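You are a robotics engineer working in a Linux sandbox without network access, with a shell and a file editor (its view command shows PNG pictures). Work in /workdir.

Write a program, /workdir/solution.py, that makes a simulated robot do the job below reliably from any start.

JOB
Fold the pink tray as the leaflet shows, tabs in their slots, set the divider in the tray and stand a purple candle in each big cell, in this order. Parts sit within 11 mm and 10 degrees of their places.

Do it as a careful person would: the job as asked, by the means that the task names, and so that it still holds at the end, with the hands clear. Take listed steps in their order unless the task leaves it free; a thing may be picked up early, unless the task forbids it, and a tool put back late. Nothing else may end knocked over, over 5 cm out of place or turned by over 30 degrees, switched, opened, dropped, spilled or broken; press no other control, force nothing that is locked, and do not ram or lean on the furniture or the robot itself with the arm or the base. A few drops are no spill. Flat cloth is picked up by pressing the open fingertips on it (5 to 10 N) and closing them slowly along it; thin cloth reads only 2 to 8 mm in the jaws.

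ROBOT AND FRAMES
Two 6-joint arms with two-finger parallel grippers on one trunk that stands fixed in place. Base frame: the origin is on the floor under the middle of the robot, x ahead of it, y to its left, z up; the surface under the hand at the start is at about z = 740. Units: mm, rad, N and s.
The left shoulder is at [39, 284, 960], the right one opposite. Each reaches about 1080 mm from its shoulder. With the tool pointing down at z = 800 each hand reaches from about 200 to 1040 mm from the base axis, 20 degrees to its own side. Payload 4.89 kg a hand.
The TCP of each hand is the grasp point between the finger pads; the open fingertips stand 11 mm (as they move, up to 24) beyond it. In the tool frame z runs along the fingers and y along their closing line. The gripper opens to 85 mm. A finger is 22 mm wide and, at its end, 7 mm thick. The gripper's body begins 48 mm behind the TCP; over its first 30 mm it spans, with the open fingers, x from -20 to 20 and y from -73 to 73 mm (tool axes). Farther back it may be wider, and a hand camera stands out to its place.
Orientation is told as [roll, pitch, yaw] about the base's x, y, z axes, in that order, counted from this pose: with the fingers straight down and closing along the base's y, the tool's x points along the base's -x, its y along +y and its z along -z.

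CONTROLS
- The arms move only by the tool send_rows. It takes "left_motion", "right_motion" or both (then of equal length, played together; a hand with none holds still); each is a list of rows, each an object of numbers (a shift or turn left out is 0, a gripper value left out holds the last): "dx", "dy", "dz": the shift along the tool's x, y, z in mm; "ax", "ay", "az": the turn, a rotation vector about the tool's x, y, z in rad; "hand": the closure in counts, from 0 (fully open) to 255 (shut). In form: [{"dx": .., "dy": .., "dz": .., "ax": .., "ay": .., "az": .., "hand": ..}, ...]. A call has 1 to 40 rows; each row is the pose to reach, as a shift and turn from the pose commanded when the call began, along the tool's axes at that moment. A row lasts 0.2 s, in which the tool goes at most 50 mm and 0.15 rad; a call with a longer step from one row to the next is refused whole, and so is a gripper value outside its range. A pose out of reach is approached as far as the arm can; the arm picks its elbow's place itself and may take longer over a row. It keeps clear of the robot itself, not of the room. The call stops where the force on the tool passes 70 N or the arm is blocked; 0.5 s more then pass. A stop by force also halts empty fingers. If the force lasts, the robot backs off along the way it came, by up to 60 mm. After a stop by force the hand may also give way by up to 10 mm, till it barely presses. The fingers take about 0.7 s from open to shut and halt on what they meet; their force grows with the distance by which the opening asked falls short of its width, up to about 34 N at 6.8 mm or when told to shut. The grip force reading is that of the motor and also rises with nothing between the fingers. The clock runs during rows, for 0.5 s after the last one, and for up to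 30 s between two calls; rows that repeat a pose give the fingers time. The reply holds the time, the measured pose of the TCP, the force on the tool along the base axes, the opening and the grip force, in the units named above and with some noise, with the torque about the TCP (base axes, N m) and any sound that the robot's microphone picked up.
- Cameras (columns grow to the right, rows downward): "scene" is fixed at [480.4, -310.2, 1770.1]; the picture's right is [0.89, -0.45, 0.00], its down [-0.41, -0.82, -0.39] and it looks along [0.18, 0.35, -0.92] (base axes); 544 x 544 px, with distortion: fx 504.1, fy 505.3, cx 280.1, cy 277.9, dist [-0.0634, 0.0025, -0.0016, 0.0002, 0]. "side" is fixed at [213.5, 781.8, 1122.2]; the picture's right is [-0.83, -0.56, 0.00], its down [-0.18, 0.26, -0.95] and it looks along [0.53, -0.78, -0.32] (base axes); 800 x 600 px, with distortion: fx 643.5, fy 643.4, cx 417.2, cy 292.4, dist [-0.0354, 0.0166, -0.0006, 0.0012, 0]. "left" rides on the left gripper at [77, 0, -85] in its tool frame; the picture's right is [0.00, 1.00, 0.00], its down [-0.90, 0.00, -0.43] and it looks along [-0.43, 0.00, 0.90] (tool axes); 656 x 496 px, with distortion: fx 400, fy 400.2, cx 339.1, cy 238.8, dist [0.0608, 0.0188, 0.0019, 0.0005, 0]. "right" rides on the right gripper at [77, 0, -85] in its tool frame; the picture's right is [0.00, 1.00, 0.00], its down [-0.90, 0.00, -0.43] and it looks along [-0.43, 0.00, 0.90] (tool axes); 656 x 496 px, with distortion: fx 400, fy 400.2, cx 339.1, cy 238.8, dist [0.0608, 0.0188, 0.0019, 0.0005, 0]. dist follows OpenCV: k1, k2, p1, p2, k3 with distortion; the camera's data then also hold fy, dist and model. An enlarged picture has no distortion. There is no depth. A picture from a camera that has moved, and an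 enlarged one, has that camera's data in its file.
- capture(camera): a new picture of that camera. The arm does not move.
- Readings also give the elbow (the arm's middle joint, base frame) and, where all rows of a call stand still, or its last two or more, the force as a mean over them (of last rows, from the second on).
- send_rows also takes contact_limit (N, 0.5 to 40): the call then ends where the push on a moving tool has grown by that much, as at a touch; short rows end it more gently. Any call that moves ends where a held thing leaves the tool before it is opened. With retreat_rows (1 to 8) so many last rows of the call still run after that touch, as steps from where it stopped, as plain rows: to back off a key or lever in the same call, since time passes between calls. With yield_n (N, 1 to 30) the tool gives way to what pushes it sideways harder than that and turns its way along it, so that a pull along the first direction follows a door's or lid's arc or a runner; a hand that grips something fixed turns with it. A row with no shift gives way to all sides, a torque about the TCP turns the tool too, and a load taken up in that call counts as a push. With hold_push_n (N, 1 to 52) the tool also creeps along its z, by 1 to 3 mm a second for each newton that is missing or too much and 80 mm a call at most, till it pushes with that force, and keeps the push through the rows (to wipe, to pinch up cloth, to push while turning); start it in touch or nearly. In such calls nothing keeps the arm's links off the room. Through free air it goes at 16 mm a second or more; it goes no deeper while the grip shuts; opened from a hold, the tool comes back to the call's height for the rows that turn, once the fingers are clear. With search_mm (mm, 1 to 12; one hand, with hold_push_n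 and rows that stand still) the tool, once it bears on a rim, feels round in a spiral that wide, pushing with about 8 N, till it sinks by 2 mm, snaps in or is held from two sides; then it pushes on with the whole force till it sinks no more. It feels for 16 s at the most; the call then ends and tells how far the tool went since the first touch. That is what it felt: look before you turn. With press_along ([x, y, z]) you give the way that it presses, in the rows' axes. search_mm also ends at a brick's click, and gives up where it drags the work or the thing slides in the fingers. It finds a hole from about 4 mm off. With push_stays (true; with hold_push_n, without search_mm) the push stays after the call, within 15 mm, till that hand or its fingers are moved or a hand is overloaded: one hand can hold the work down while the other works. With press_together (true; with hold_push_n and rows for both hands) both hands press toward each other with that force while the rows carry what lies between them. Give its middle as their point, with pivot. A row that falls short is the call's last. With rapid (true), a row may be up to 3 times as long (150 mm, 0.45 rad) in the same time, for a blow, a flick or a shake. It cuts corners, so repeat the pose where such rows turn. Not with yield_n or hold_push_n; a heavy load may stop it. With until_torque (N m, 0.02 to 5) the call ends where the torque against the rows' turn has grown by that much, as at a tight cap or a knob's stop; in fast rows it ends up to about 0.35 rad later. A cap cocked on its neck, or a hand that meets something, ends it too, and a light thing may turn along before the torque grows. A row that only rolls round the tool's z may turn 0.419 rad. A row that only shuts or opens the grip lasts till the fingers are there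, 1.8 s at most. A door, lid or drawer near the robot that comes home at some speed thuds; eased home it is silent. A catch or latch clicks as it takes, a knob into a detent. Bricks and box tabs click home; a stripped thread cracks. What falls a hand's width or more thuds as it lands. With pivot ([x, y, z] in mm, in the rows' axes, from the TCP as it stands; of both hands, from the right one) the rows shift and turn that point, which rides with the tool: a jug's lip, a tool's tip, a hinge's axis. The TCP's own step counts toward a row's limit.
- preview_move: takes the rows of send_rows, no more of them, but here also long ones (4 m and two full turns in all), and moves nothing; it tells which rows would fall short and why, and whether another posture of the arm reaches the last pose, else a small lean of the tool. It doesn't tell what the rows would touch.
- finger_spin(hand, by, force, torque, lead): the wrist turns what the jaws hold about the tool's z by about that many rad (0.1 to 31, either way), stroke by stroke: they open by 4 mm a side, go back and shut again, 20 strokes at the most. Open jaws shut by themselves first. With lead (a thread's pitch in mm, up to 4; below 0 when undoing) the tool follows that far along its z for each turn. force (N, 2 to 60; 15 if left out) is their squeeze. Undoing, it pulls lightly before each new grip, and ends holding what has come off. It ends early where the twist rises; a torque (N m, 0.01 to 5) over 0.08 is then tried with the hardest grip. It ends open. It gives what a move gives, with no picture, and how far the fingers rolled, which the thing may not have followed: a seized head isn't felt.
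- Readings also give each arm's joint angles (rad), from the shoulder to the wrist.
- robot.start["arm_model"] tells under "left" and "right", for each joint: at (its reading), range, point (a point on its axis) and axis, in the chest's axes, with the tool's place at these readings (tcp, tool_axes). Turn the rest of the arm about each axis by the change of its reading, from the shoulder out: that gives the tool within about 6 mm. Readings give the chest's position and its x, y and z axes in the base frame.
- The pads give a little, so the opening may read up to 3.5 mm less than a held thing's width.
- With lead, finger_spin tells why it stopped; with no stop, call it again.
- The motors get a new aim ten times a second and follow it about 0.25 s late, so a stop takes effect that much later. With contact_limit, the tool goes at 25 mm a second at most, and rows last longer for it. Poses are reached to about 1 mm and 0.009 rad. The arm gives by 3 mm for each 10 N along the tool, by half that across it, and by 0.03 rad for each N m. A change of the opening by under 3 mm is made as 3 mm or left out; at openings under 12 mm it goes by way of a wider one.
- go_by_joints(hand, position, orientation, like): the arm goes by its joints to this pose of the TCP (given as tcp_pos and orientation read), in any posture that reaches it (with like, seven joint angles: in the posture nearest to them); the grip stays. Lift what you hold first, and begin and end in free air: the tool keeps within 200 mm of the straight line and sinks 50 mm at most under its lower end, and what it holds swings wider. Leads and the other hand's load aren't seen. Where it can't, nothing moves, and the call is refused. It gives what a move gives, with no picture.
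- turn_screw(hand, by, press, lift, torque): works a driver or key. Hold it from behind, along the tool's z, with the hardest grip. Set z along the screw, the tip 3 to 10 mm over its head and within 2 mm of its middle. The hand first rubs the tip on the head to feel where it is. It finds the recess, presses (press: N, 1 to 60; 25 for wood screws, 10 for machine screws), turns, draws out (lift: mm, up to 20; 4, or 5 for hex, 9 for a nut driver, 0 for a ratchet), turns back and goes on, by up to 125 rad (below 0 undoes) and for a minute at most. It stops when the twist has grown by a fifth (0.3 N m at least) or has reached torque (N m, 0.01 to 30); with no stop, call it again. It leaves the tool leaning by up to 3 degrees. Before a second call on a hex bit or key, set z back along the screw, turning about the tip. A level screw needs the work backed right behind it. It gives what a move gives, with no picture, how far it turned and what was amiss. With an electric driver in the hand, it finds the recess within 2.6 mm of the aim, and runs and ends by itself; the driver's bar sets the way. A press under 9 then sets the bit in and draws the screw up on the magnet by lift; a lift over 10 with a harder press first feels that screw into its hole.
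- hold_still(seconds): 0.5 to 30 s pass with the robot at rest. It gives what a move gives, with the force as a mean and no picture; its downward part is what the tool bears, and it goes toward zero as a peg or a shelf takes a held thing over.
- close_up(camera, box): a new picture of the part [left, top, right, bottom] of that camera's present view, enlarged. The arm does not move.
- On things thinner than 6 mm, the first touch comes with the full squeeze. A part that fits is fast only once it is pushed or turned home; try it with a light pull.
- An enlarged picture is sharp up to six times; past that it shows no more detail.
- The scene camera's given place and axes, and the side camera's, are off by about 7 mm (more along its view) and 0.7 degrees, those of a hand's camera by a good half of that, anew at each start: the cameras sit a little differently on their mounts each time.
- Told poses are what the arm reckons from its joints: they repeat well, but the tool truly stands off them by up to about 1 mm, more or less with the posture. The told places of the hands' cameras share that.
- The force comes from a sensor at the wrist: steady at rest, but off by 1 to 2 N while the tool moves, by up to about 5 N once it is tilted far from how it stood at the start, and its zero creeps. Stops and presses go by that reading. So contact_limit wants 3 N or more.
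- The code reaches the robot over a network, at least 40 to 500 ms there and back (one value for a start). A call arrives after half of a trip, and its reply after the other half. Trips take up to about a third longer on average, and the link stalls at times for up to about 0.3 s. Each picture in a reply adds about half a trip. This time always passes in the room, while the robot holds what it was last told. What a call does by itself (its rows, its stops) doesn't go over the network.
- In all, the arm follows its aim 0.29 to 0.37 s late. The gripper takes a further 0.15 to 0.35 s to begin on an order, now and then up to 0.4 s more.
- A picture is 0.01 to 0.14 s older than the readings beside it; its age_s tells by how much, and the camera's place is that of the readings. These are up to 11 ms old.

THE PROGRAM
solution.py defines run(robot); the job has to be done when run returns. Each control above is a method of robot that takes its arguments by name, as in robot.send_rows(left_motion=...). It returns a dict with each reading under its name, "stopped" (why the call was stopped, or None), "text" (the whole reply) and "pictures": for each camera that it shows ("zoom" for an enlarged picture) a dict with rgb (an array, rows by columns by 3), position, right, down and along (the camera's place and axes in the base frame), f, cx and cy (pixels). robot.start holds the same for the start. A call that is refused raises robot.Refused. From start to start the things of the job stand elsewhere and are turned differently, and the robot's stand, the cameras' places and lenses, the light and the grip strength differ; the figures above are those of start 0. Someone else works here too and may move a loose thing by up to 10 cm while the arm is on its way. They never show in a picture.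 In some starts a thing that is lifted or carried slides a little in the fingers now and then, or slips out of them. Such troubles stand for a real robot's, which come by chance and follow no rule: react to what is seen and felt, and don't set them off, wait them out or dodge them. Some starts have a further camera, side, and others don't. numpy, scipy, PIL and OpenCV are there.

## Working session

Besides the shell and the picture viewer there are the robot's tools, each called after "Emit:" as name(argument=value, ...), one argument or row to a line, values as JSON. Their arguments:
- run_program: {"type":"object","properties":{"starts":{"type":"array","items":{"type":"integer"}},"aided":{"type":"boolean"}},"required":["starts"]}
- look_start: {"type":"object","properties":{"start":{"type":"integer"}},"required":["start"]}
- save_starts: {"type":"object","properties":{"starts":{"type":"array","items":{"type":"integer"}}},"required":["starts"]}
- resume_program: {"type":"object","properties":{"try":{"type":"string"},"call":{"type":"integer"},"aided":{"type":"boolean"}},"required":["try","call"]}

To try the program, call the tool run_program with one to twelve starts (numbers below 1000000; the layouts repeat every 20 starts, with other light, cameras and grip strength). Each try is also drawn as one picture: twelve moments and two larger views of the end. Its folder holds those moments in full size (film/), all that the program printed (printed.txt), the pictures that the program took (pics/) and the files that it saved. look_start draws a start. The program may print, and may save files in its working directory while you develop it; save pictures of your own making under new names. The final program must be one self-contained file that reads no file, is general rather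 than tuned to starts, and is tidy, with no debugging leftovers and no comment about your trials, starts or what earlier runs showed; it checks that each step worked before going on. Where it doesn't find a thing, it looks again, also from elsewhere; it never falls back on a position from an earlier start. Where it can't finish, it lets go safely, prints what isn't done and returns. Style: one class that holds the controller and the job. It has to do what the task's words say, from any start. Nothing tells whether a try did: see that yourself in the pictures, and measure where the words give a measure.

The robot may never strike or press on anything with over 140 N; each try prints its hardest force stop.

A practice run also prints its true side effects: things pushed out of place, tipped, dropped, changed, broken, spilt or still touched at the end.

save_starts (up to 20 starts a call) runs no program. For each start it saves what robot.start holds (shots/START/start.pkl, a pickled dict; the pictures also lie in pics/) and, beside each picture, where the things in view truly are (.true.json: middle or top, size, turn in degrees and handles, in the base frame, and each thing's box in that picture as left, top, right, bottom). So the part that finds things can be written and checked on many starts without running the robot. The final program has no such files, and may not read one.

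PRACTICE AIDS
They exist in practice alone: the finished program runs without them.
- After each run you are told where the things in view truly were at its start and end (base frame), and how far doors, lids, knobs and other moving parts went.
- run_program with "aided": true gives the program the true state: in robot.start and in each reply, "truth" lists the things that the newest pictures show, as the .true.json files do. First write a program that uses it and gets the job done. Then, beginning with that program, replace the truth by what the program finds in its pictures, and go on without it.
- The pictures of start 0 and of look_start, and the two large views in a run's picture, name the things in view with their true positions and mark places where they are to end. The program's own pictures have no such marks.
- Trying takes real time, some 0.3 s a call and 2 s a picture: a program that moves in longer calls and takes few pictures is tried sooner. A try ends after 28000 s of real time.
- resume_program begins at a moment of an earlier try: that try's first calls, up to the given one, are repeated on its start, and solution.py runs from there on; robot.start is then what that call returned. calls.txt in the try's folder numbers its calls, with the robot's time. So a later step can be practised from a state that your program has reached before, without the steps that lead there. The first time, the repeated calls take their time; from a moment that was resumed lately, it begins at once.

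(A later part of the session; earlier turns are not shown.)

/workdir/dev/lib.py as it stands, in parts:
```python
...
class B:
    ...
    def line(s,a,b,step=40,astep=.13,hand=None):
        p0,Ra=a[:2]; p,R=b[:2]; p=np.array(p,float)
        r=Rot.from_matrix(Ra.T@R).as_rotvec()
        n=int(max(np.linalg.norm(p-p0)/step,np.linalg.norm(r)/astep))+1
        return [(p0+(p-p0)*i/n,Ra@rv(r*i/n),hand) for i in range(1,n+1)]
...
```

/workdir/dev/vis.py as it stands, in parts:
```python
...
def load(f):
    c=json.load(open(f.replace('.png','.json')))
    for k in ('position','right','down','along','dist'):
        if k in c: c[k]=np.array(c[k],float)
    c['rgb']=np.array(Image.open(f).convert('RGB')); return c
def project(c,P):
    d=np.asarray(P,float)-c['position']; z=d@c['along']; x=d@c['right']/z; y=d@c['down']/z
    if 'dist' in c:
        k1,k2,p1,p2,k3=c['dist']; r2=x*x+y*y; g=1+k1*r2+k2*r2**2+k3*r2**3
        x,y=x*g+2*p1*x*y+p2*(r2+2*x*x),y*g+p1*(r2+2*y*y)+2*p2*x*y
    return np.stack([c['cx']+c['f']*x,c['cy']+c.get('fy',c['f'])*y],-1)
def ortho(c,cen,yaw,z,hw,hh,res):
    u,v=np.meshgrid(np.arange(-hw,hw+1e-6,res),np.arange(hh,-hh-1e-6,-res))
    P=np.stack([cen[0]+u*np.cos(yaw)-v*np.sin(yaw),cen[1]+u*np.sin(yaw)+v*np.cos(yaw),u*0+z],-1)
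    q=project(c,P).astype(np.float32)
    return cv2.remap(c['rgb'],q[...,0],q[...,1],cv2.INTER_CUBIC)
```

```bash
cd /workdir; ls; ls dev; cat dev/lib.py; cat dev/fold1.py dev/fold2.py
```

```text
dev
pics
runs
shots
solution.py
start0
e1.py
e10.py
e11.py
e2.py
e3.py
e4.py
e5.py
e6.py
e7.py
e8.py
e9.py
fold1.py
fold2.py
lib.py
mk.sh
sheet.py
traypose.npy
vis.py
import numpy as np, os, sys, pickle, json
import cv2
from scipy.spatial.transform import Rotation as Rot
np.set_printoptions(precision=1,suppress=True,linewidth=160)
R0=np.diag([-1.,1,-1])
D=np.pi/180
def ori2R(o): return Rot.from_euler('xyz',o).as_matrix()@R0
def Rz(a): return Rot.from_euler('z',a).as_matrix()
def rv(v): return Rot.from_rotvec(v).as_matrix()
def A(*a): return np.array(a,float)
class B:
    def __init__(s,robot):
        s.r=robot; s.last=robot.start; s.truth={}
        s.cmd={h:s.pose(h) for h in('left','right')}
        s.hand={'left':0,'right':0}
        s.note(robot.start); s.k=0
    def note(s,r):
        for t in r.get('truth',[]): s.truth[t['name']]=t
        s.tl=r.get('truth',[])
    def pose(s,h): return np.array(s.last[h+'_tcp_pos'],float), ori2R(s.last[h+'_orientation'])
    def F(s,h): return np.array(s.last[h+'_contact_force'])
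    def rows(s,h,path):
        p0,Ra=s.cmd[h]; out=[]
        for w in path:
            p,R=w[0],w[1]
            d=Ra.T@(np.array(p)-p0); r=Rot.from_matrix(Ra.T@R).as_rotvec()
            row=dict(zip(['dx','dy','dz','ax','ay','az'],map(float,np.r_[d,r])))
            if len(w)>2 and w[2] is not None: row['hand']=float(w[2])
            out.append(row)
        return out
    def play(s,paths,tag='',**kw):
        n=max(len(p) for p in paths.values())
        paths={h:list(p)+[p[-1]]*(n-len(p)) for h,p in paths.items()}
        for i in range(0,n,40):
            s.last=s.r.send_rows(**{h+'_motion':s.rows(h,p[i:i+40]) for h,p in paths.items()},**kw)
            s.note(s.last)
            st=s.last['stopped']
            for h,p in paths.items():
                w=p[i:i+40][-1]
                s.cmd[h]=s.pose(h) if (st or 'hold_push_n' in kw) else (np.array(w[0],float),w[1])
            if st: s.cmd={h:s.pose(h) for h in s.cmd}
            extra=[l[:150] for l in s.last['text'].split('\n') if not l.startswith(('left_','right_','chest','time_s','left joints','right joints','stopped','stops so far'))]
            if tag or extra or (st and 'contact_limit' not in kw):
                print(tag,'t=%.1f'%s.last['time_s'],*['%s p=%s err=%s F=%s w=%.1f'%(h[0],s.pose(h)[0],s.pose(h)[0]-paths[h][i:i+40][-1][0],s.F(h),s.last[h+'_grip_width']) for h in paths],(st or '')[:70],extra or '')
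            if st: break
        return s.last
    def line(s,a,b,step=40,astep=.13,hand=None):
        p0,Ra=a[:2]; p,R=b[:2]; p=np.array(p,float)
        r=Rot.from_matrix(Ra.T@R).as_rotvec()
        n=int(max(np.linalg.norm(p-p0)/step,np.linalg.norm(r)/astep))+1
        return [(p0+(p-p0)*i/n,Ra@rv(r*i/n),hand) for i in range(1,n+1)]
    def move(s,h,p,R=None,hand=None,step=40,astep=.13,tag='',wait=0,**kw):
        if R is None: R=s.cmd[h][1]
        path=s.line(s.cmd[h],(p,R),step,astep,hand)
        return s.play({h:path+[path[-1]]*wait},tag,**kw)
    def angles(s,cam='scene'):
        r=s.r.capture(camera=cam); s.note(r)
    def show(s):
        out=[]
        for t in s.tl:
            if 'now' in t: out.append('%s=%.0f'%(''.join(w[0] for w in t['name'].split()[2:]),t['now']))
            elif t['name']=='pink tray': out.append('tray %s %s tilt %s'%(t['centre'],t['yaw'],t['tilt']))
        print('   ',' '.join(o for o in sorted(out) if not o.endswith(('=0','=-0'))))
    def zoom(s,p,size=150,cam='side'):
        c=s.r.start['pictures'].get(cam) if s.r.start.get('pictures') else None
        if c is None: c=s.r.capture(camera=cam)['pictures'][cam]
        d=np.array(p)-c['position']; z=d@c['along']
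        u=c['cx']+c['f']*(d@c['right'])/z; v=c['cy']+c['f']*(d@c['down'])/z; w=size*c['f']/z
        H,W=c['rgb'].shape[:2]
        r=s.r.close_up(camera=cam,box=[int(max(0,u-w)),int(max(0,v-w*.75)),int(min(W,u+w)),int(min(H,v+w*.75))]); s.note(r)
        return r

def toolR(zdir,xdir):
    z=np.array(zdir,float); z/=np.linalg.norm(z); x=np.array(xdir,float); x=x-z*(x@z); x/=np.linalg.norm(x)
    return np.stack([x,np.cross(z,x),z],1)
POSES=np.load('/workdir/dev/traypose.npy')
def tray_frame(b):
    t=b.truth['pink tray']; i=np.argmin(np.linalg.norm(POSES[:,:2]-t['centre'][:2],axis=1))
    if np.linalg.norm(POSES[i,:2]-t['centre'][:2])<1: return A(*POSES[i,:2],740),POSES[i,2]
    return A(*t['centre'][:2],740),t['yaw']*D
LOC={'back wall':(0,56),'front wall':(0,-56),'left outer wall':(-86,0),'right outer wall':(86,0)}
def tiplen(w): return float(np.interp(w,[0,10,21.2,42.3,64.4,75,85.2],[24,24.3,24.2,22.2,18.1,15,11.1]))
def counts(w): return float(np.interp(w,[0,21.2,42.3,64.4,85.2],[255,192,128,64,0]))
class F(B):
    def frame(s,cam='scene'):
        r=s.r.capture(camera=cam); s.note(r)
        t=[x for x in s.tl if x['name']=='pink tray'][0]; c=A(*t['centre'][:2]); y=t['yaw']*D
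        P=[c];Q=[A(0,0)]
        for x in s.tl:
            k=x['name'][10:]
            if k in LOC: P.append(A(*x['pivot'][:2])); Q.append(A(*LOC[k]))
        P=np.array(P);Q=np.array(Q)
        if len(P)>3:
            p=P-P.mean(0);q=Q-Q.mean(0); y=np.arctan2((q[:,0]*p[:,1]-q[:,1]*p[:,0]).sum(),(p*q).sum()); c=P.mean(0)-Rz(y)[:2,:2]@Q.mean(0)
        s.flip=np.cos(y)<0
        if s.flip: y=(y+2*np.pi)%(2*np.pi)-np.pi
        s.c=A(*c,740); s.yaw=y; s.T=Rz(y); print('frame',s.c,'%.1f'%(y/D),s.flip); s.show()
    def W(s,*p): return s.c+s.T@A(*p)
    def wp(s,tip,R,w):
        R=s.T@R
        return (s.W(*tip)-R[:,2]*tiplen(w),R,counts(w))
    def thru(s,h,wps,step=40,wait=0,tag='',**kw):
        path=[];a=s.cmd[h]
        for w in wps:
            path+=s.line(a,w,step,.13,w[2]); a=w
        s.play({h:path+[path[-1]]*wait},**kw)
        if tag:
            R=s.pose(h)[1]; w=s.last[h+'_grip_width']
            print(tag,s.T.T@(s.pose(h)[0]+R[:,2]*tiplen(w)-s.c),'F',s.T.T@s.F(h),'w%.0f'%w,end=''); s.show()
    def hold(s,side,u=0,w=50):
        h='left' if side>0 else 'right'; t=25*D
        R=toolR([0,-side*np.sin(t),-np.cos(t)],[0,side,0])
        z=2+11*np.sin(t)
        s.thru(h,[s.wp((u,side*8,110),R,w),s.wp((u,side*8,z+6),R,w)])
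        s.thru(h,[s.wp((u,side*8,z-10),R,w)],step=3,wait=2,tag='hold')
    def clear(s,side):
        h='left' if side>0 else 'right'
        p,R=s.cmd[h]; s.move(h,p+A(0,0,20),step=10); s.move(h,p+A(0,0,20),step=10); s.move(h,p+A(0,0,110)); s.move(h,p+A(0,side*150,110))
def wall(b,s,top=143,dwell=0):
    h='left' if s>0 else 'right'
    R=toolR([0,0,-1],[0,s,0]); L=46.6
    at=lambda v,z:b.wp((0,s*(v+11),z),R,0)
    arc=lambda a,i:at(56+L*np.cos(a*D)-i,L*np.sin(a*D)-1)
    b.thru(h,[at(125,100),at(109,10)]); b.thru(h,[at(107,-1)],step=3,wait=1)
    i=1.8
    for a in (3.5,7):
        b.thru(h,[arc(0,i)],step=2,wait=2)
        b.thru(h,[arc(a,i)],step=1,wait=1)
        b.thru(h,[arc(a,-4),at(107,-1)],step=3,wait=1)
    b.thru(h,[arc(0,i)],step=2,wait=2)
    b.thru(h,[arc(a,i) for a in (2,4,6,9,12,16,20,25,30,36,42,48,54,60)])
    arc2=lambda a:at(56+32*np.cos(a*D)+np.sin(a*D),1+32*np.sin(a*D)-np.cos(a*D))
    b.thru(h,[at(70,36)]+[arc2(a) for a in np.linspace(90,top,10)],step=6,wait=3,tag='over')
    if dwell: b.r.hold_still(seconds=dwell)
    b.thru(h,[arc2(a) for a in np.linspace(top,90,6)]+[at(80,36),at(90,100)],tag='free')
def ear(b,s,e,end=17):
    h='left' if s>0 else 'right'
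    R=toolR([0,0,-1],[-1,0,0]); w=40
    def at(pu,pv,z=15,w=w): return b.wp((e*pu,s*(pv+w/2),z),R,w)
    def sweep(a):
        d=A(np.cos(a*D),-np.sin(a*D)); n=A(np.sin(a*D),np.cos(a*D))
        r=np.interp(a,[0,90,90.01,180],[24,35,27,30]); p=A(83.3,58)+r*d+n
        return at(p[0]+11,p[1]+(8 if a<=90 else 0))
    b.thru(h,[at(115,82,100),at(115,82)],wait=1)
    b.thru(h,[sweep(a) for a in range(0,91,15)],step=6)
    b.thru(h,[sweep(a) for a in (105,120,135)],step=6)
    b.thru(h,[at(66,37)],step=6)
    b.thru(h,[at(66,57-ww/2,15,ww) for ww in (32,24,end)],wait=3,tag='pinch')
    b.thru(h,[at(66,57-ww/2,15,ww) for ww in (24,32,40)],wait=2)
    b.thru(h,[sweep(a) for a in (135,120,105,90,70)]+[(sweep(70)[0]+A(0,0,85),)+sweep(70)[1:]],tag='free')

def place(b):
    V=toolR([0,0,-1],[0,1,0]); b.frame()
    b.thru('left',[b.wp((-160,70,50),V,0),b.wp((-160,70,0),V,0)],step=10,wait=2)
    b.thru('left',[b.wp((-152,-36,0),V,0)],step=10,wait=2)
    b.thru('left',[b.wp((-152,-31,50),V,0)])
    b.frame('side')
    d=A(600,90,740)-b.c; e=b.T.T@d/0.62; o=-0.19*e
    b.thru('left',[b.wp(o+A(0,0,50),V,0),b.wp(o+A(0,0,8),V,0)]);b.thru('left',[b.wp(o+A(0,0,-1),V,0)],step=3,wait=1)
    b.thru('left',[b.wp(o+e+A(0,0,-1),V,0)],step=15,wait=1); b.thru('left',[b.wp(o+e+A(0,0,100),V,0),b.wp((0,200,120),V,0)])
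    b.frame('side')
def ang(b,name):
    return [t['now'] for t in b.tl if t['name']=='pink tray '+name][0]
def hold(b,side,u=0,v=8,lean=None,t=25*D,depth=12):
    h='left' if side>0 else 'right'
    d=A(0,side,0) if lean is None else A(*lean,0)/np.linalg.norm(lean)
    R=toolR(-d*np.sin(t)+A(0,0,-np.cos(t)),d); z=2+11*np.sin(t)
    b.thru(h,[b.wp((u,side*v,110),R,0),b.wp((u,side*v,z+6),R,0)])
    b.thru(h,[b.wp((u,side*v,z-depth),R,0)],step=4,wait=2,tag='hold')
def clear(b,side):
    h='left' if side>0 else 'right'
    p,R=b.cmd[h]; b.thru(h,[(p+A(0,0,130),R,None),(p+A(0,side*150,150),R,None)])
def wall(b,s,top=143,dwell=15):
    h='left' if s>0 else 'right'
    R=toolR([0,0,-1],[0,s,0]); L=46.6
    at=lambda v,z,t=0:b.wp(A(0,s*v,z)+11*A(0,s*np.cos(t),-np.sin(t)),toolR([0,-s*np.sin(t),-np.cos(t)],[0,s,0]),0)
    arc=lambda a,i:at(56+L*np.cos(a*D)-i,L*np.sin(a*D)-1)
    b.thru(h,[at(125,100),at(109,10)]); b.thru(h,[at(107,-1)],step=3,wait=1)
    i=2.5
    b.thru(h,[arc(0,i)],step=2,wait=2,tag='in')
    b.thru(h,[arc(a,i) for a in (2,4,6,9,12,16,20,25)],tag='lift')
    arc2=lambda a:at(56+32*np.cos(a*D)+np.sin(a*D),1+32*np.sin(a*D)-np.cos(a*D),np.interp(a,[90,130],[0,15*D]))
    b.thru(h,[arc(a,i) for a in (30,36,42,48,54,60)]+[at(70,36)]+[arc2(a) for a in np.linspace(90,top,10)],step=6,wait=3,tag='over')
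    if dwell: b.r.hold_still(seconds=dwell)
    b.thru(h,[arc2(a) for a in np.linspace(top,90,6)]+[at(80,36),at(90,100)],tag='free')
```

```bash
cd /workdir; cat dev/e9.py dev/e10.py dev/e11.py dev/vis.py dev/sheet.py dev/mk.sh; nproc; free -g
```

```text
def ang(b,name): return ([t['now'] for t in b.tl if t['name']=='pink tray '+name]+[-99])[0]
def endw(b,e):
    s=e; h='left' if s>0 else 'right'; n='right' if e>0 else 'left'
    R=toolR([0,0,-1],[0,s,0])
    at=lambda q,z,w=0:b.wp((e*(q+7+w/2),0,z),R,w)
    arc=lambda a,i:at(132.7+5*np.cos(a*D/2)+44.6*np.cos(a*D)-i,5*np.sin(a*D/2)+44.6*np.sin(a*D)-1)
    def st(tag):
        p,Rr=b.pose(h); w=b.last[h+'_grip_width']; t=b.T.T@(p+Rr[:,2]*tiplen(w)-b.c); f=b.T.T@b.F(h)
        print(tag,'q%.1f z%.1f w%.1f Fp%.1f Fz%.1f | %.0f %.0f %.0f | bw%.0f fw%.0f e%.0f %.0f'%(e*t[0]-7-w/2,t[2],w,e*f[0],f[2],ang(b,n+' outer wall'),ang(b,n+' wall top'),ang(b,n+' inner wall'),ang(b,'back wall'),ang(b,'front wall'),ang(b,n+' back ear'),ang(b,n+' front ear')),[l for l in b.last['text'].split('\n') if 'click' in l or 'sound' in l])
    b.thru(h,[at(195,100),at(189,10)]); b.thru(h,[at(187,-1)],step=3,wait=1); st('down')
    i=2.5
    b.thru(h,[arc(0,i)],step=2,wait=2); st('in')
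    b.thru(h,[arc(a,i) for a in (2,4,6,9)]); st('lift')
    b.thru(h,[arc(a,i) for a in (12,16,20,25)]); st('lift')
    b.thru(h,[arc(a,i) for a in (30,36,42,48)]); st('lift')
    b.thru(h,[arc(a,1.5) for a in (54,60,66,72,78)]); st('lift')
    b.thru(h,[at(160,52),at(190,45),at(190,10)]); st('free')
    for q,z,w in ((176,10,0),(165,20,0),(152,28,0),(135,36,0),(120,45,0),(100,55,0),(86,62,0),(70,64,0),(70,64,30),(70,64,60),(60,56,60),(54,48,60),(52,35,60),(53,22,55),(58,20,40),(64,18,25),(70,16,14),(73,16,4)):
        b.thru(h,[at(q,z,w)],step=5,wait=1); st('go')
        if (q,w) in ((86,0),(54,60),(53,55),(73,4)): b.zoom(b.W(e*70,0,40),110); b.angles('side')
    b.thru(h,[at(66,16,22)],wait=2); st('open')
    b.thru(h,[at(66,100,22)]); st('up'); b.zoom(b.W(e*70,0,40),110)
def run(robot):
    b=F(robot)
    b.frame('side')
    endw(b,1)
def ang(b,name): return ([t['now'] for t in b.tl if t['name']=='pink tray '+name]+[-99])[0]
def run(robot):
    b=F(robot); b.frame('side'); e=1
    s=e; h='left' if s>0 else 'right'; n='right' if e>0 else 'left'; g='right' if s>0 else 'left'
    R=toolR([0,0,-1],[0,s,0])
    at=lambda q,z,w=0:b.wp((e*(q+7+w/2),0,z),R,w)
    def st(tag):
        w=b.last[h+'_grip_width']
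        print(tag,'w%.1f'%w,b.F(h),b.F(g),'| %.1f %.1f %.1f | bw%.1f fw%.1f e%.0f %.0f'%(ang(b,n+' outer wall'),ang(b,n+' wall top'),ang(b,n+' inner wall'),ang(b,'back wall'),ang(b,'front wall'),ang(b,n+' back ear'),ang(b,n+' front ear')),[l for l in b.last['text'].split('\n') if not l.startswith(('left','right','chest','time'))])
    t=40*D; P=toolR([0,s*np.sin(t),-np.cos(t)],[0,-s,0])
    pr=lambda z:b.wp(A(e*81,-s*40,z)-11*P[:,0],P,0)
    st('s')
    b.thru(g,[pr(42)],step=2,wait=2); st('press')
    b.thru(h,[at(76.5-2,16,4)],wait=4); st('pinch')
    b.last=robot.hold_still(seconds=3); b.note(b.last); st('wait')
    b.zoom(b.W(e*70,0,30),80); b.angles('side')
    b.thru(g,[pr(35)],step=2,wait=2); st('press')
    b.thru(h,[at(76.5-4,16,8)],wait=4); st('loose')
    b.thru(h,[at(76.5,16,0)],wait=4); st('pinch')
    b.thru(h,[at(76.5-8,16,16)],wait=4); st('loose')
    b.zoom(b.W(e*70,0,30),80); b.angles('side')
    b.thru(g,[pr(62),b.wp((e*83.5,-s*120,120),P,0)]); st('off')
    b.thru(h,[at(46,16,60)],wait=2); st('open')
def run(robot):
    b=F(robot); b.frame('scene')
    T={}
    for t in b.tl: T.setdefault(t['name'],[]).append(t)
    P=ori2R([0,-.44,0]); 
    if P[0,2]<0: P=ori2R([0,.44,0])
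    def look(h,p,hgt,R=P):
        c=A(p[0],p[1],740+hgt); b.move(h,c-R@A(77,0,-85),R,wait=1); r=robot.capture(camera=h)
        return r
    print(robot.preview_move(right_motion=[{'dx':-700},{'dx':-100,'az':3.3}]))
    b.move('left',A(500,560,1050))
    look('right',T['card divider'][0]['centre'],210)
    for c in T['blossom candle']:
        if c['tilt']>10: look('right',c['centre'],170)
    b.move('right',A(500,-450,1050),R0)
    for w,f,d in ((85.2,-1,A(0,40,0)),(85.2,-6,A(-30,0,0)),(70,-3,A(0,-30,0))):
        b.frame('side'); R=toolR([0,0,-1],[-1,0,0]); u=-110
        b.thru('left',[b.wp((u,0,90),R,w),b.wp((u,0,10),R,w)])
        b.thru('left',[b.wp((u,0,f),R,w)],step=3,wait=2,tag='press')
        c0,y0=b.c.copy(),b.yaw; da=-np.sign(b.yaw)*20*D
        b.c=b.c+d; b.T=Rz(da)@b.T
        b.thru('left',[b.wp((u,0,f),R,w)],step=8,wait=2,tag='slid')
        print('>>> want',b.c,'%.1f'%((y0+da)/D))
        b.thru('left',[b.wp((u,0,90),R,w)]);b.thru('left',[b.wp((u,0,90),R,w)])
    b.frame('side')
import numpy as np, cv2, json, glob
from PIL import Image
def load(f):
    c=json.load(open(f.replace('.png','.json')))
    for k in ('position','right','down','along','dist'):
        if k in c: c[k]=np.array(c[k],float)
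    c['rgb']=np.array(Image.open(f).convert('RGB')); return c
def project(c,P):
    d=np.asarray(P,float)-c['position']; z=d@c['along']; x=d@c['right']/z; y=d@c['down']/z
    if 'dist' in c:
        k1,k2,p1,p2,k3=c['dist']; r2=x*x+y*y; g=1+k1*r2+k2*r2**2+k3*r2**3
        x,y=x*g+2*p1*x*y+p2*(r2+2*x*x),y*g+p1*(r2+2*y*y)+2*p2*x*y
    return np.stack([c['cx']+c['f']*x,c['cy']+c.get('fy',c['f'])*y],-1)
def ortho(c,cen,yaw,z,hw,hh,res):
    u,v=np.meshgrid(np.arange(-hw,hw+1e-6,res),np.arange(hh,-hh-1e-6,-res))
    P=np.stack([cen[0]+u*np.cos(yaw)-v*np.sin(yaw),cen[1]+u*np.sin(yaw)+v*np.cos(yaw),u*0+z],-1)
    q=project(c,P).astype(np.float32)
    return cv2.remap(c['rgb'],q[...,0],q[...,1],cv2.INTER_CUBIC)
import sys,glob,os
from PIL import Image, ImageDraw
run=sys.argv[1]
if run=='last': run=sorted(glob.glob('/workdir/runs/*'))[-1]
elif not os.path.exists(run): run=glob.glob('/workdir/runs/%03d_*'%int(run))[0]
pat=sys.argv[2] if len(sys.argv)>2 else 'zoom'
cols=int(sys.argv[3]) if len(sys.argv)>3 else 3
fs=[f for f in sorted(glob.glob(run+'/pics/*.png')) if any(p in os.path.basename(f) for p in pat.split(',')) and not os.path.basename(f).startswith('000')]
if len(sys.argv)>4: fs=eval('fs[%s]'%sys.argv[4])
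W=1560//cols; H=W*3//4
S=Image.new('RGB',(W*cols,H*((len(fs)+cols-1)//cols)))
for i,f in enumerate(fs):
    im=Image.open(f).convert('RGB'); im.thumbnail((W,H)) if im.width>W or im.height>H else None
    ImageDraw.Draw(im).text((3,3),os.path.basename(f),fill=(255,255,0))
    S.paste(im,(i%cols*W,i//cols*H))
S.save('/tmp/sheet.png'); print(len(fs),S.size)
#!/bin/bash
cat /workdir/dev/lib.py "$@" > /workdir/solution.py
2
               total        used        free      shared  buff/cache   available
Mem:               3           0           3           0           0           3
Swap:              0           0           0
```

```bash
cd /workdir; ls shots/17 shots/17/pics; python -c "
import json
for t in json.load(open('shots/17/pics/000_scene.true.json')): print(t)
" | cut -c1-420; ls runs; ls runs/023_start19/pics
```

```text
shots/17:
pics
start.pkl

shots/17/pics:
000_left.json
000_left.png
000_left.true.json
000_right.json
000_right.png
000_right.true.json
000_scene.json
000_scene.png
000_scene.true.json
000_side.json
000_side.png
000_side.true.json
time_s
things
002_start0
003_start17
004_start17
005_start17
006_start17
007_start17
008_start17
009_start17
010_start17
011_start17
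012_start17
013_start17
014_start17
015_start17
016_start17
017_start17
018_start17
019_start17
020_start17
021_start17
022_start17
023_start14
023_start19
000_left.json
000_left.png
000_right.json
000_right.png
000_scene.json
000_scene.png
000_side.json
000_side.png
001_scene.json
001_scene.png
006_right.json
006_right.png
008_right.json
008_right.png
011_side.json
011_side.png
019_side.json
019_side.png
027_side.json
027_side.png
035_side.json
035_side.png
```

View /workdir/start0/pics/000_scene.png

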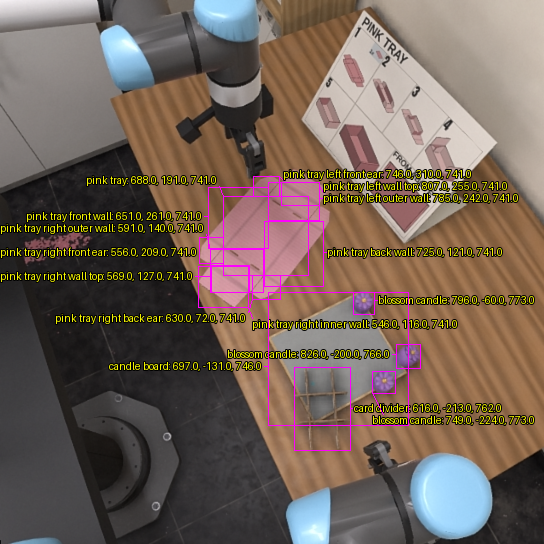

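```bash
cd /workdir; python -c "
from PIL import Image
fs=['runs/023_start19/pics/006_right.png','runs/023_start19/pics/008_right.png','runs/023_start14/pics/006_right.png','runs/023_start14/pics/008_right.png']
S=Image.new('RGB',(1312,992))
for i,f in enumerate(fs): S.paste(Image.open(f),(i%2*656,i//2*496))
S.save('/tmp/sheet.png')
"; python -c "
import json
for t in json.load(open('shots/17/pics/000_scene.true.json'))['things']: print(t)
" | cut -c1-330
```

```text
{'name': 'pink tray', 'centre': [698.0, 60.0, 741.0], 'size': [171.0, 112.0, 2.0], 'yaw': -23.0, 'tilt': 0, 'foot_top_z': [740.0, 742.0], 'box': [164, 175, 268, 276]}
{'name': 'card divider', 'centre': [614.0, -168.0, 762.0], 'size': [156.0, 106.0, 18.0], 'yaw': 96.0, 'tilt': 0, 'foot_top_z': [753.0, 771.0], 'box': [268, 273, 359, 337]}
{'name': 'blossom candle', 'centre': [653.0, -342.0, 759.0], 'size': [40.0, 40.0, 40.0], 'yaw': -6.0, 'tilt': 88, 'foot_top_z': [731.0, 788.0], 'box': [396, 304, 422, 330]}
{'name': 'blossom candle', 'centre': [756.0, -136.0, 773.0], 'size': [40.0, 40.0, 40.0], 'yaw': 170.0, 'tilt': 0, 'foot_top_z': [753.0, 793.0], 'box': [313, 215, 335, 239]}
{'name': 'blossom candle', 'centre': [801.0, -261.0, 773.0], 'size': [40.0, 40.0, 40.0], 'yaw': 42.0, 'tilt': 0, 'foot_top_z': [753.0, 793.0], 'box': [383, 215, 407, 240]}
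{'name': 'pink tray left wall top', 'centre': [574.0, 114.0, 741.0], 'moves': 'turns', 'axis': [0.4, 0.92, 0.0], 'pivot': [576.0, 113.0, 741.0], 'now': -0.0, 'shut_open': [90.0, 0.0], 'box': [145, 255, 186, 294]}
{'name': 'pink tray left back ear', 'centre': [630.0, 174.0, 741.0], 'handles': [[611.0, 178.0, 741.0]], 'moves': 'turns', 'axis': [0.4, 0.92, 0.0], 'pivot': [653.0, 166.0, 741.0], 'now': 0.0, 'shut_open': [90.0, 0.0], 'box': [135, 220, 164, 252]}
{'name': 'pink tray left inner wall', 'centre': [551.0, 124.0, 741.0], 'handles': [[537.0, 130.0, 741.0]], 'moves': 'turns', 'axis': [0.4, 0.92, 0.0], 'pivot': [572.0, 115.0, 741.0], 'now': -0.0, 'shut_open': [90.0, 0.0], 'box': [129, 256, 184, 311]}
{'name': 'pink tray left outer wall', 'centre': [598.0, 103.0, 741.0], 'moves': 'turns', 'axis': [0.4, 0.92, 0.0], 'pivot': [619.0, 94.0, 741.0], 'now': 0.0, 'shut_open': [90.0, 0.0], 'box': [146, 237, 205, 294]}
{'name': 'pink tray left front ear', 'centre': [568.0, 31.0, 741.0], 'handles': [[552.0, 43.0, 741.0]], 'moves': 'turns', 'axis': [0.4, 0.92, 0.0], 'pivot': [590.0, 20.0, 741.0], 'now': -0.0, 'shut_open': [90.0, 0.0], 'box': [188, 276, 223, 305]}
{'name': 'pink tray back wall', 'centre': [730.0, 133.0, 741.0], 'moves': 'turns', 'axis': [0.92, -0.4, 0.0], 'pivot': [720.0, 111.0, 741.0], 'now': -0.0, 'shut_open': [90.0, 0.0], 'box': [148, 160, 226, 235]}
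{'name': 'pink tray front wall', 'centre': [666.0, -13.0, 741.0], 'moves': 'turns', 'axis': [-0.92, 0.4, 0.0], 'pivot': [676.0, 8.0, 741.0], 'now': -0.0, 'shut_open': [90.0, 0.0], 'box': [205, 214, 284, 293]}
{'name': 'candle board', 'centre': [715.0, -213.0, 746.0], 'size': [200.0, 220.0, 13.0], 'yaw': -94.0, 'tilt': 0, 'foot_top_z': [740.0, 753.0], 'box': [281, 192, 424, 340]}
{'name': 'pink tray right back ear', 'centre': [828.0, 89.0, 741.0], 'handles': [[844.0, 77.0, 741.0]], 'moves': 'turns', 'axis': [-0.4, -0.92, 0.0], 'pivot': [806.0, 100.0, 741.0], 'now': -0.0, 'shut_open': [90.0, 0.0], 'box': [210, 148, 242, 175]}
{'name': 'pink tray right outer wall', 'centre': [798.0, 16.0, 741.0], 'moves': 'turns', 'axis': [-0.4, -0.92, 0.0], 'pivot': [777.0, 26.0, 741.0], 'now': 0.0, 'shut_open': [90.0, 0.0], 'box': [227, 158, 285, 213]}
{'name': 'pink tray right front ear', 'centre': [766.0, -54.0, 741.0], 'handles': [[786.0, -59.0, 741.0]], 'moves': 'turns', 'axis': [-0.4, -0.92, 0.0], 'pivot': [743.0, -47.0, 741.0], 'now': -0.0, 'shut_open': [90.0, 0.0], 'box': [268, 197, 297, 229]}
```

View /tmp/sheet.png

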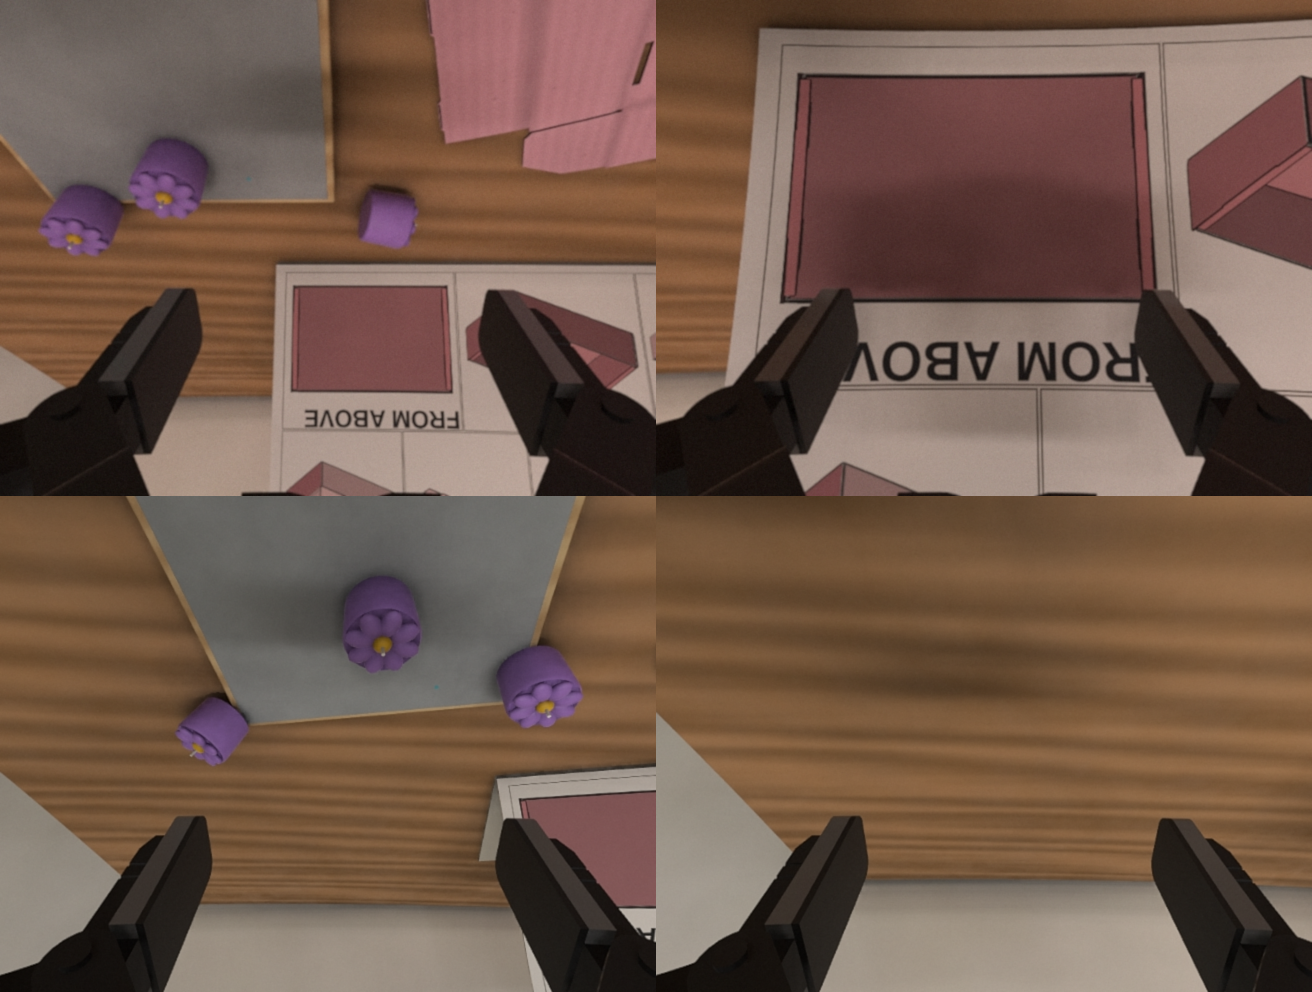

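```bash
cd /workdir; cat > /tmp/a.py <<'E'
import json,sys
sys.path.insert(0,'dev')
from vis import *
ims=[]
for s in range(20):
  for cam in ('right','left'):
    T=json.load(open(f'shots/{s}/pics/000_{cam}.true.json'))['things']
    for t in T:
        if t['name']=='card divider':
            c=load(f'shots/{s}/pics/000_{cam}.png'); q=project(c,t['centre'])
            print(s,cam,t['centre'],t['yaw'],t['tilt'],q.round(),c['position'].round())
E
python /tmp/a.py
```

```text
0 right [616.0, -213.0, 762.0] 67.0 0 [575. 152.] [ 542. -387. 1064.]
0 left [616.0, -213.0, 762.0] 67.0 0 [-158.   81.] [ 576.  195. 1148.]
1 right [606.0, -302.0, 762.0] -133.0 0 [490.  55.] [ 598. -430. 1142.]
1 left [606.0, -302.0, 762.0] -133.0 0 [-141.  200.] [ 470.  126. 1131.]
2 right [727.0, -240.0, 762.0] -59.0 0 [393. 275.] [ 520. -295. 1110.]
2 left [727.0, -240.0, 762.0] -59.0 0 [-16. 301.] [ 460.  159. 1157.]
3 right [576.0, -128.0, 762.0] 112.0 0 [379. 208.] [ 461. -160. 1060.]
3 left [576.0, -128.0, 762.0] 112.0 0 [-100.  225.] [ 444.  208. 1066.]
4 right [579.0, -103.0, 762.0] -40.0 0 [416. 184.] [ 454. -181. 1156.]
4 left [579.0, -103.0, 762.0] -40.0 0 [-303.   82.] [ 534.  377. 1132.]
5 right [614.0, -68.0, 762.0] -29.0 0 [365. 208.] [ 476.  -92. 1117.]
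5 left [614.0, -68.0, 762.0] -29.0 0 [-144.  158.] [ 513.  353. 1139.]
6 right [595.0, -80.0, 762.0] 1.0 0 [563.  56.] [ 586. -237. 1080.]
6 left [595.0, -80.0, 762.0] 1.0 0 [-346.    7.] [ 596.  423. 1158.]
7 right [616.0, -60.0, 762.0] 161.0 0 [477. 231.] [ 448. -199. 1133.]
7 left [616.0, -60.0, 762.0] 161.0 0 [-280.    3.] [ 622.  332. 1097.]
8 right [565.0, -172.0, 762.0] 44.0 0 [442. 152.] [ 495. -248. 1058.]
8 left [565.0, -172.0, 762.0] 44.0 0 [-125.   14.] [ 574.  172. 1131.]
9 right [585.0, -87.0, 762.0] 40.0 0 [370. 179.] [ 471. -117. 1136.]
9 left [585.0, -87.0, 762.0] 40.0 0 [-292.  169.] [ 485.  373. 1093.]
10 right [563.0, -158.0, 762.0] 10.0 0 [738.  31.] [ 564. -484. 1155.]
10 left [563.0, -158.0, 762.0] 10.0 0 [ 50. 151.] [ 473.  109. 1143.]
11 right [601.0, 10.0, 762.0] 83.0 0 [562. 137.] [ 519. -207. 1165.]
11 left [601.0, 10.0, 762.0] 83.0 0 [-64. 127.] [ 531.  352. 1132.]
12 right [557.0, -217.0, 762.0] -133.0 0 [572.  65.] [ 540. -413. 1140.]
12 left [557.0, -217.0, 762.0] -133.0 0 [-120.  163.] [ 466.  135. 1088.]
13 right [577.0, -66.0, 762.0] 43.0 11 [730. -87.] [ 641. -309. 1098.]
13 left [577.0, -66.0, 762.0] 43.0 11 [-118.   -3.] [ 598.  265. 1129.]
14 right [608.0, -24.0, 762.0] -76.0 0 [490. 222.] [ 457. -168. 1115.]
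14 left [608.0, -24.0, 762.0] -76.0 0 [-36. 235.] [ 449.  308. 1102.]
15 right [587.0, -128.0, 762.0] 144.0 0 [645.  82.] [ 554. -386. 1138.]
15 left [587.0, -128.0, 762.0] 144.0 0 [ 13. 198.] [ 462.  156. 1106.]
16 right [556.0, -32.0, 762.0] 87.0 0 [843. -78.] [ 605. -313. 1070.]
16 left [556.0, -32.0, 762.0] 87.0 0 [-102.  -55.] [ 605.  258. 1112.]
17 right [614.0, -168.0, 762.0] 96.0 0 [589. 151.] [ 526. -392. 1129.]
17 left [614.0, -168.0, 762.0] 96.0 0 [-51. 178.] [ 508.  158. 1105.]
18 right [563.0, -42.0, 762.0] -146.0 0 [663. -67.] [ 622. -256. 1107.]
18 left [563.0, -42.0, 762.0] -146.0 0 [-164.  221.] [ 435.  331. 1064.]
19 right [562.0, -24.0, 759.0] 104.0 7 [664. -17.] [ 594. -257. 1115.]
19 left [562.0, -24.0, 759.0] 104.0 7 [-148.   28.] [ 561.  277. 1066.]
```

```bash
cd /workdir; cat > /tmp/a.py <<'E'
import json,sys
sys.path.insert(0,'dev')
from vis import *
S=Image.new('RGB',(1560,1040))
for i,s in enumerate((2,3,4,5,8,9)):
    T=json.load(open(f'shots/{s}/pics/000_right.true.json'))['things']
    t=[t for t in T if t['name']=='card divider'][0]
    c=load(f'shots/{s}/pics/000_right.png'); q=project(c,t['centre'])
    S.paste(Image.fromarray(c['rgb']).crop((int(q[0]-130),int(q[1]-130),int(q[0]+130),int(q[1]+130))).resize((520,520),Image.BICUBIC),(i%3*520,i//3*520))
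S.save('/tmp/sheet.png')
E
python /tmp/a.py
```

```text
(no output)
```

View /tmp/sheet.png

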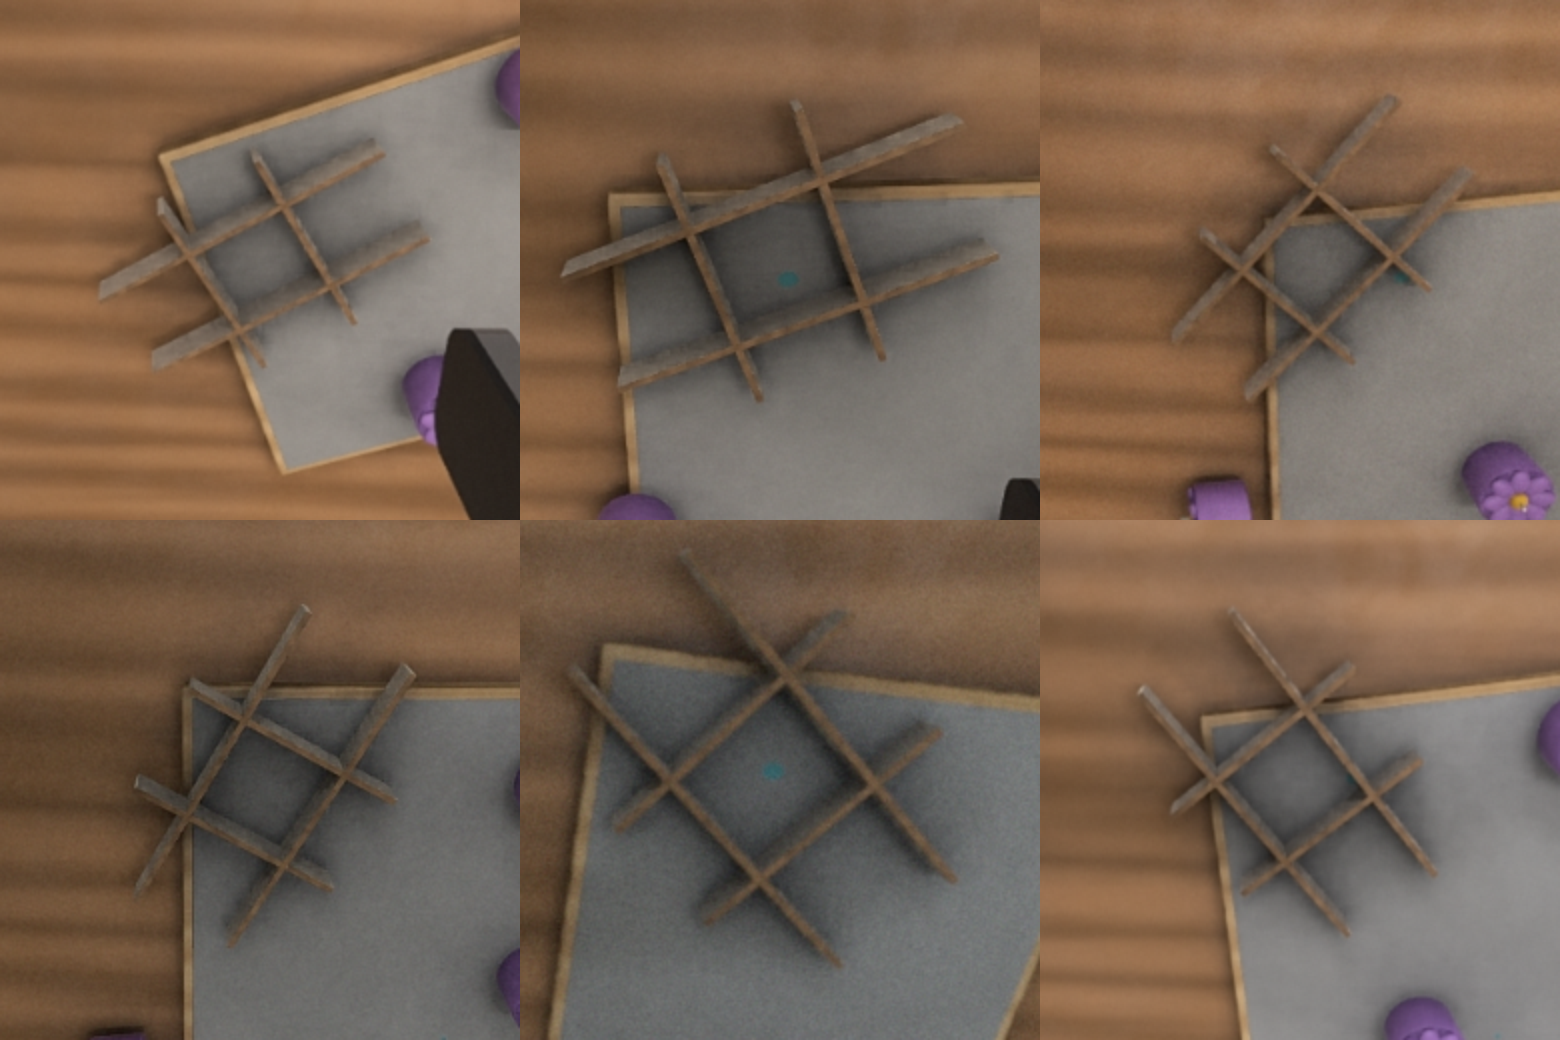

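```bash
cd /workdir; cat > /tmp/a.py <<'E'
import json,sys
sys.path.insert(0,'dev')
from vis import *
from PIL import ImageDraw
S=Image.new('RGB',(1602,1122))
for i,s in enumerate((3,8,9,5)):
    T=json.load(open(f'shots/{s}/pics/000_right.true.json'))['things']
    t=[t for t in T if t['name']=='card divider'][0]
    c=load(f'shots/{s}/pics/000_right.png')
    im=Image.fromarray(ortho(c,t['centre'],np.radians(t['yaw']),771,100,70,.25)); d=ImageDraw.Draw(im)
    for u in range(-100,101,10): d.line([(400+u*4,0),(400+u*4,10)],fill='yellow'); d.text((400+u*4-5,12),str(u))
    for v in range(-70,71,10): d.line([(0,280-v*4),(10,280-v*4)],fill='yellow'); d.text((12,280-v*4-5),str(v))
    S.paste(im,(i%2*801,i//2*561))
S.save('/tmp/sheet.png')
E
python /tmp/a.py
```

```text
(no output)
```

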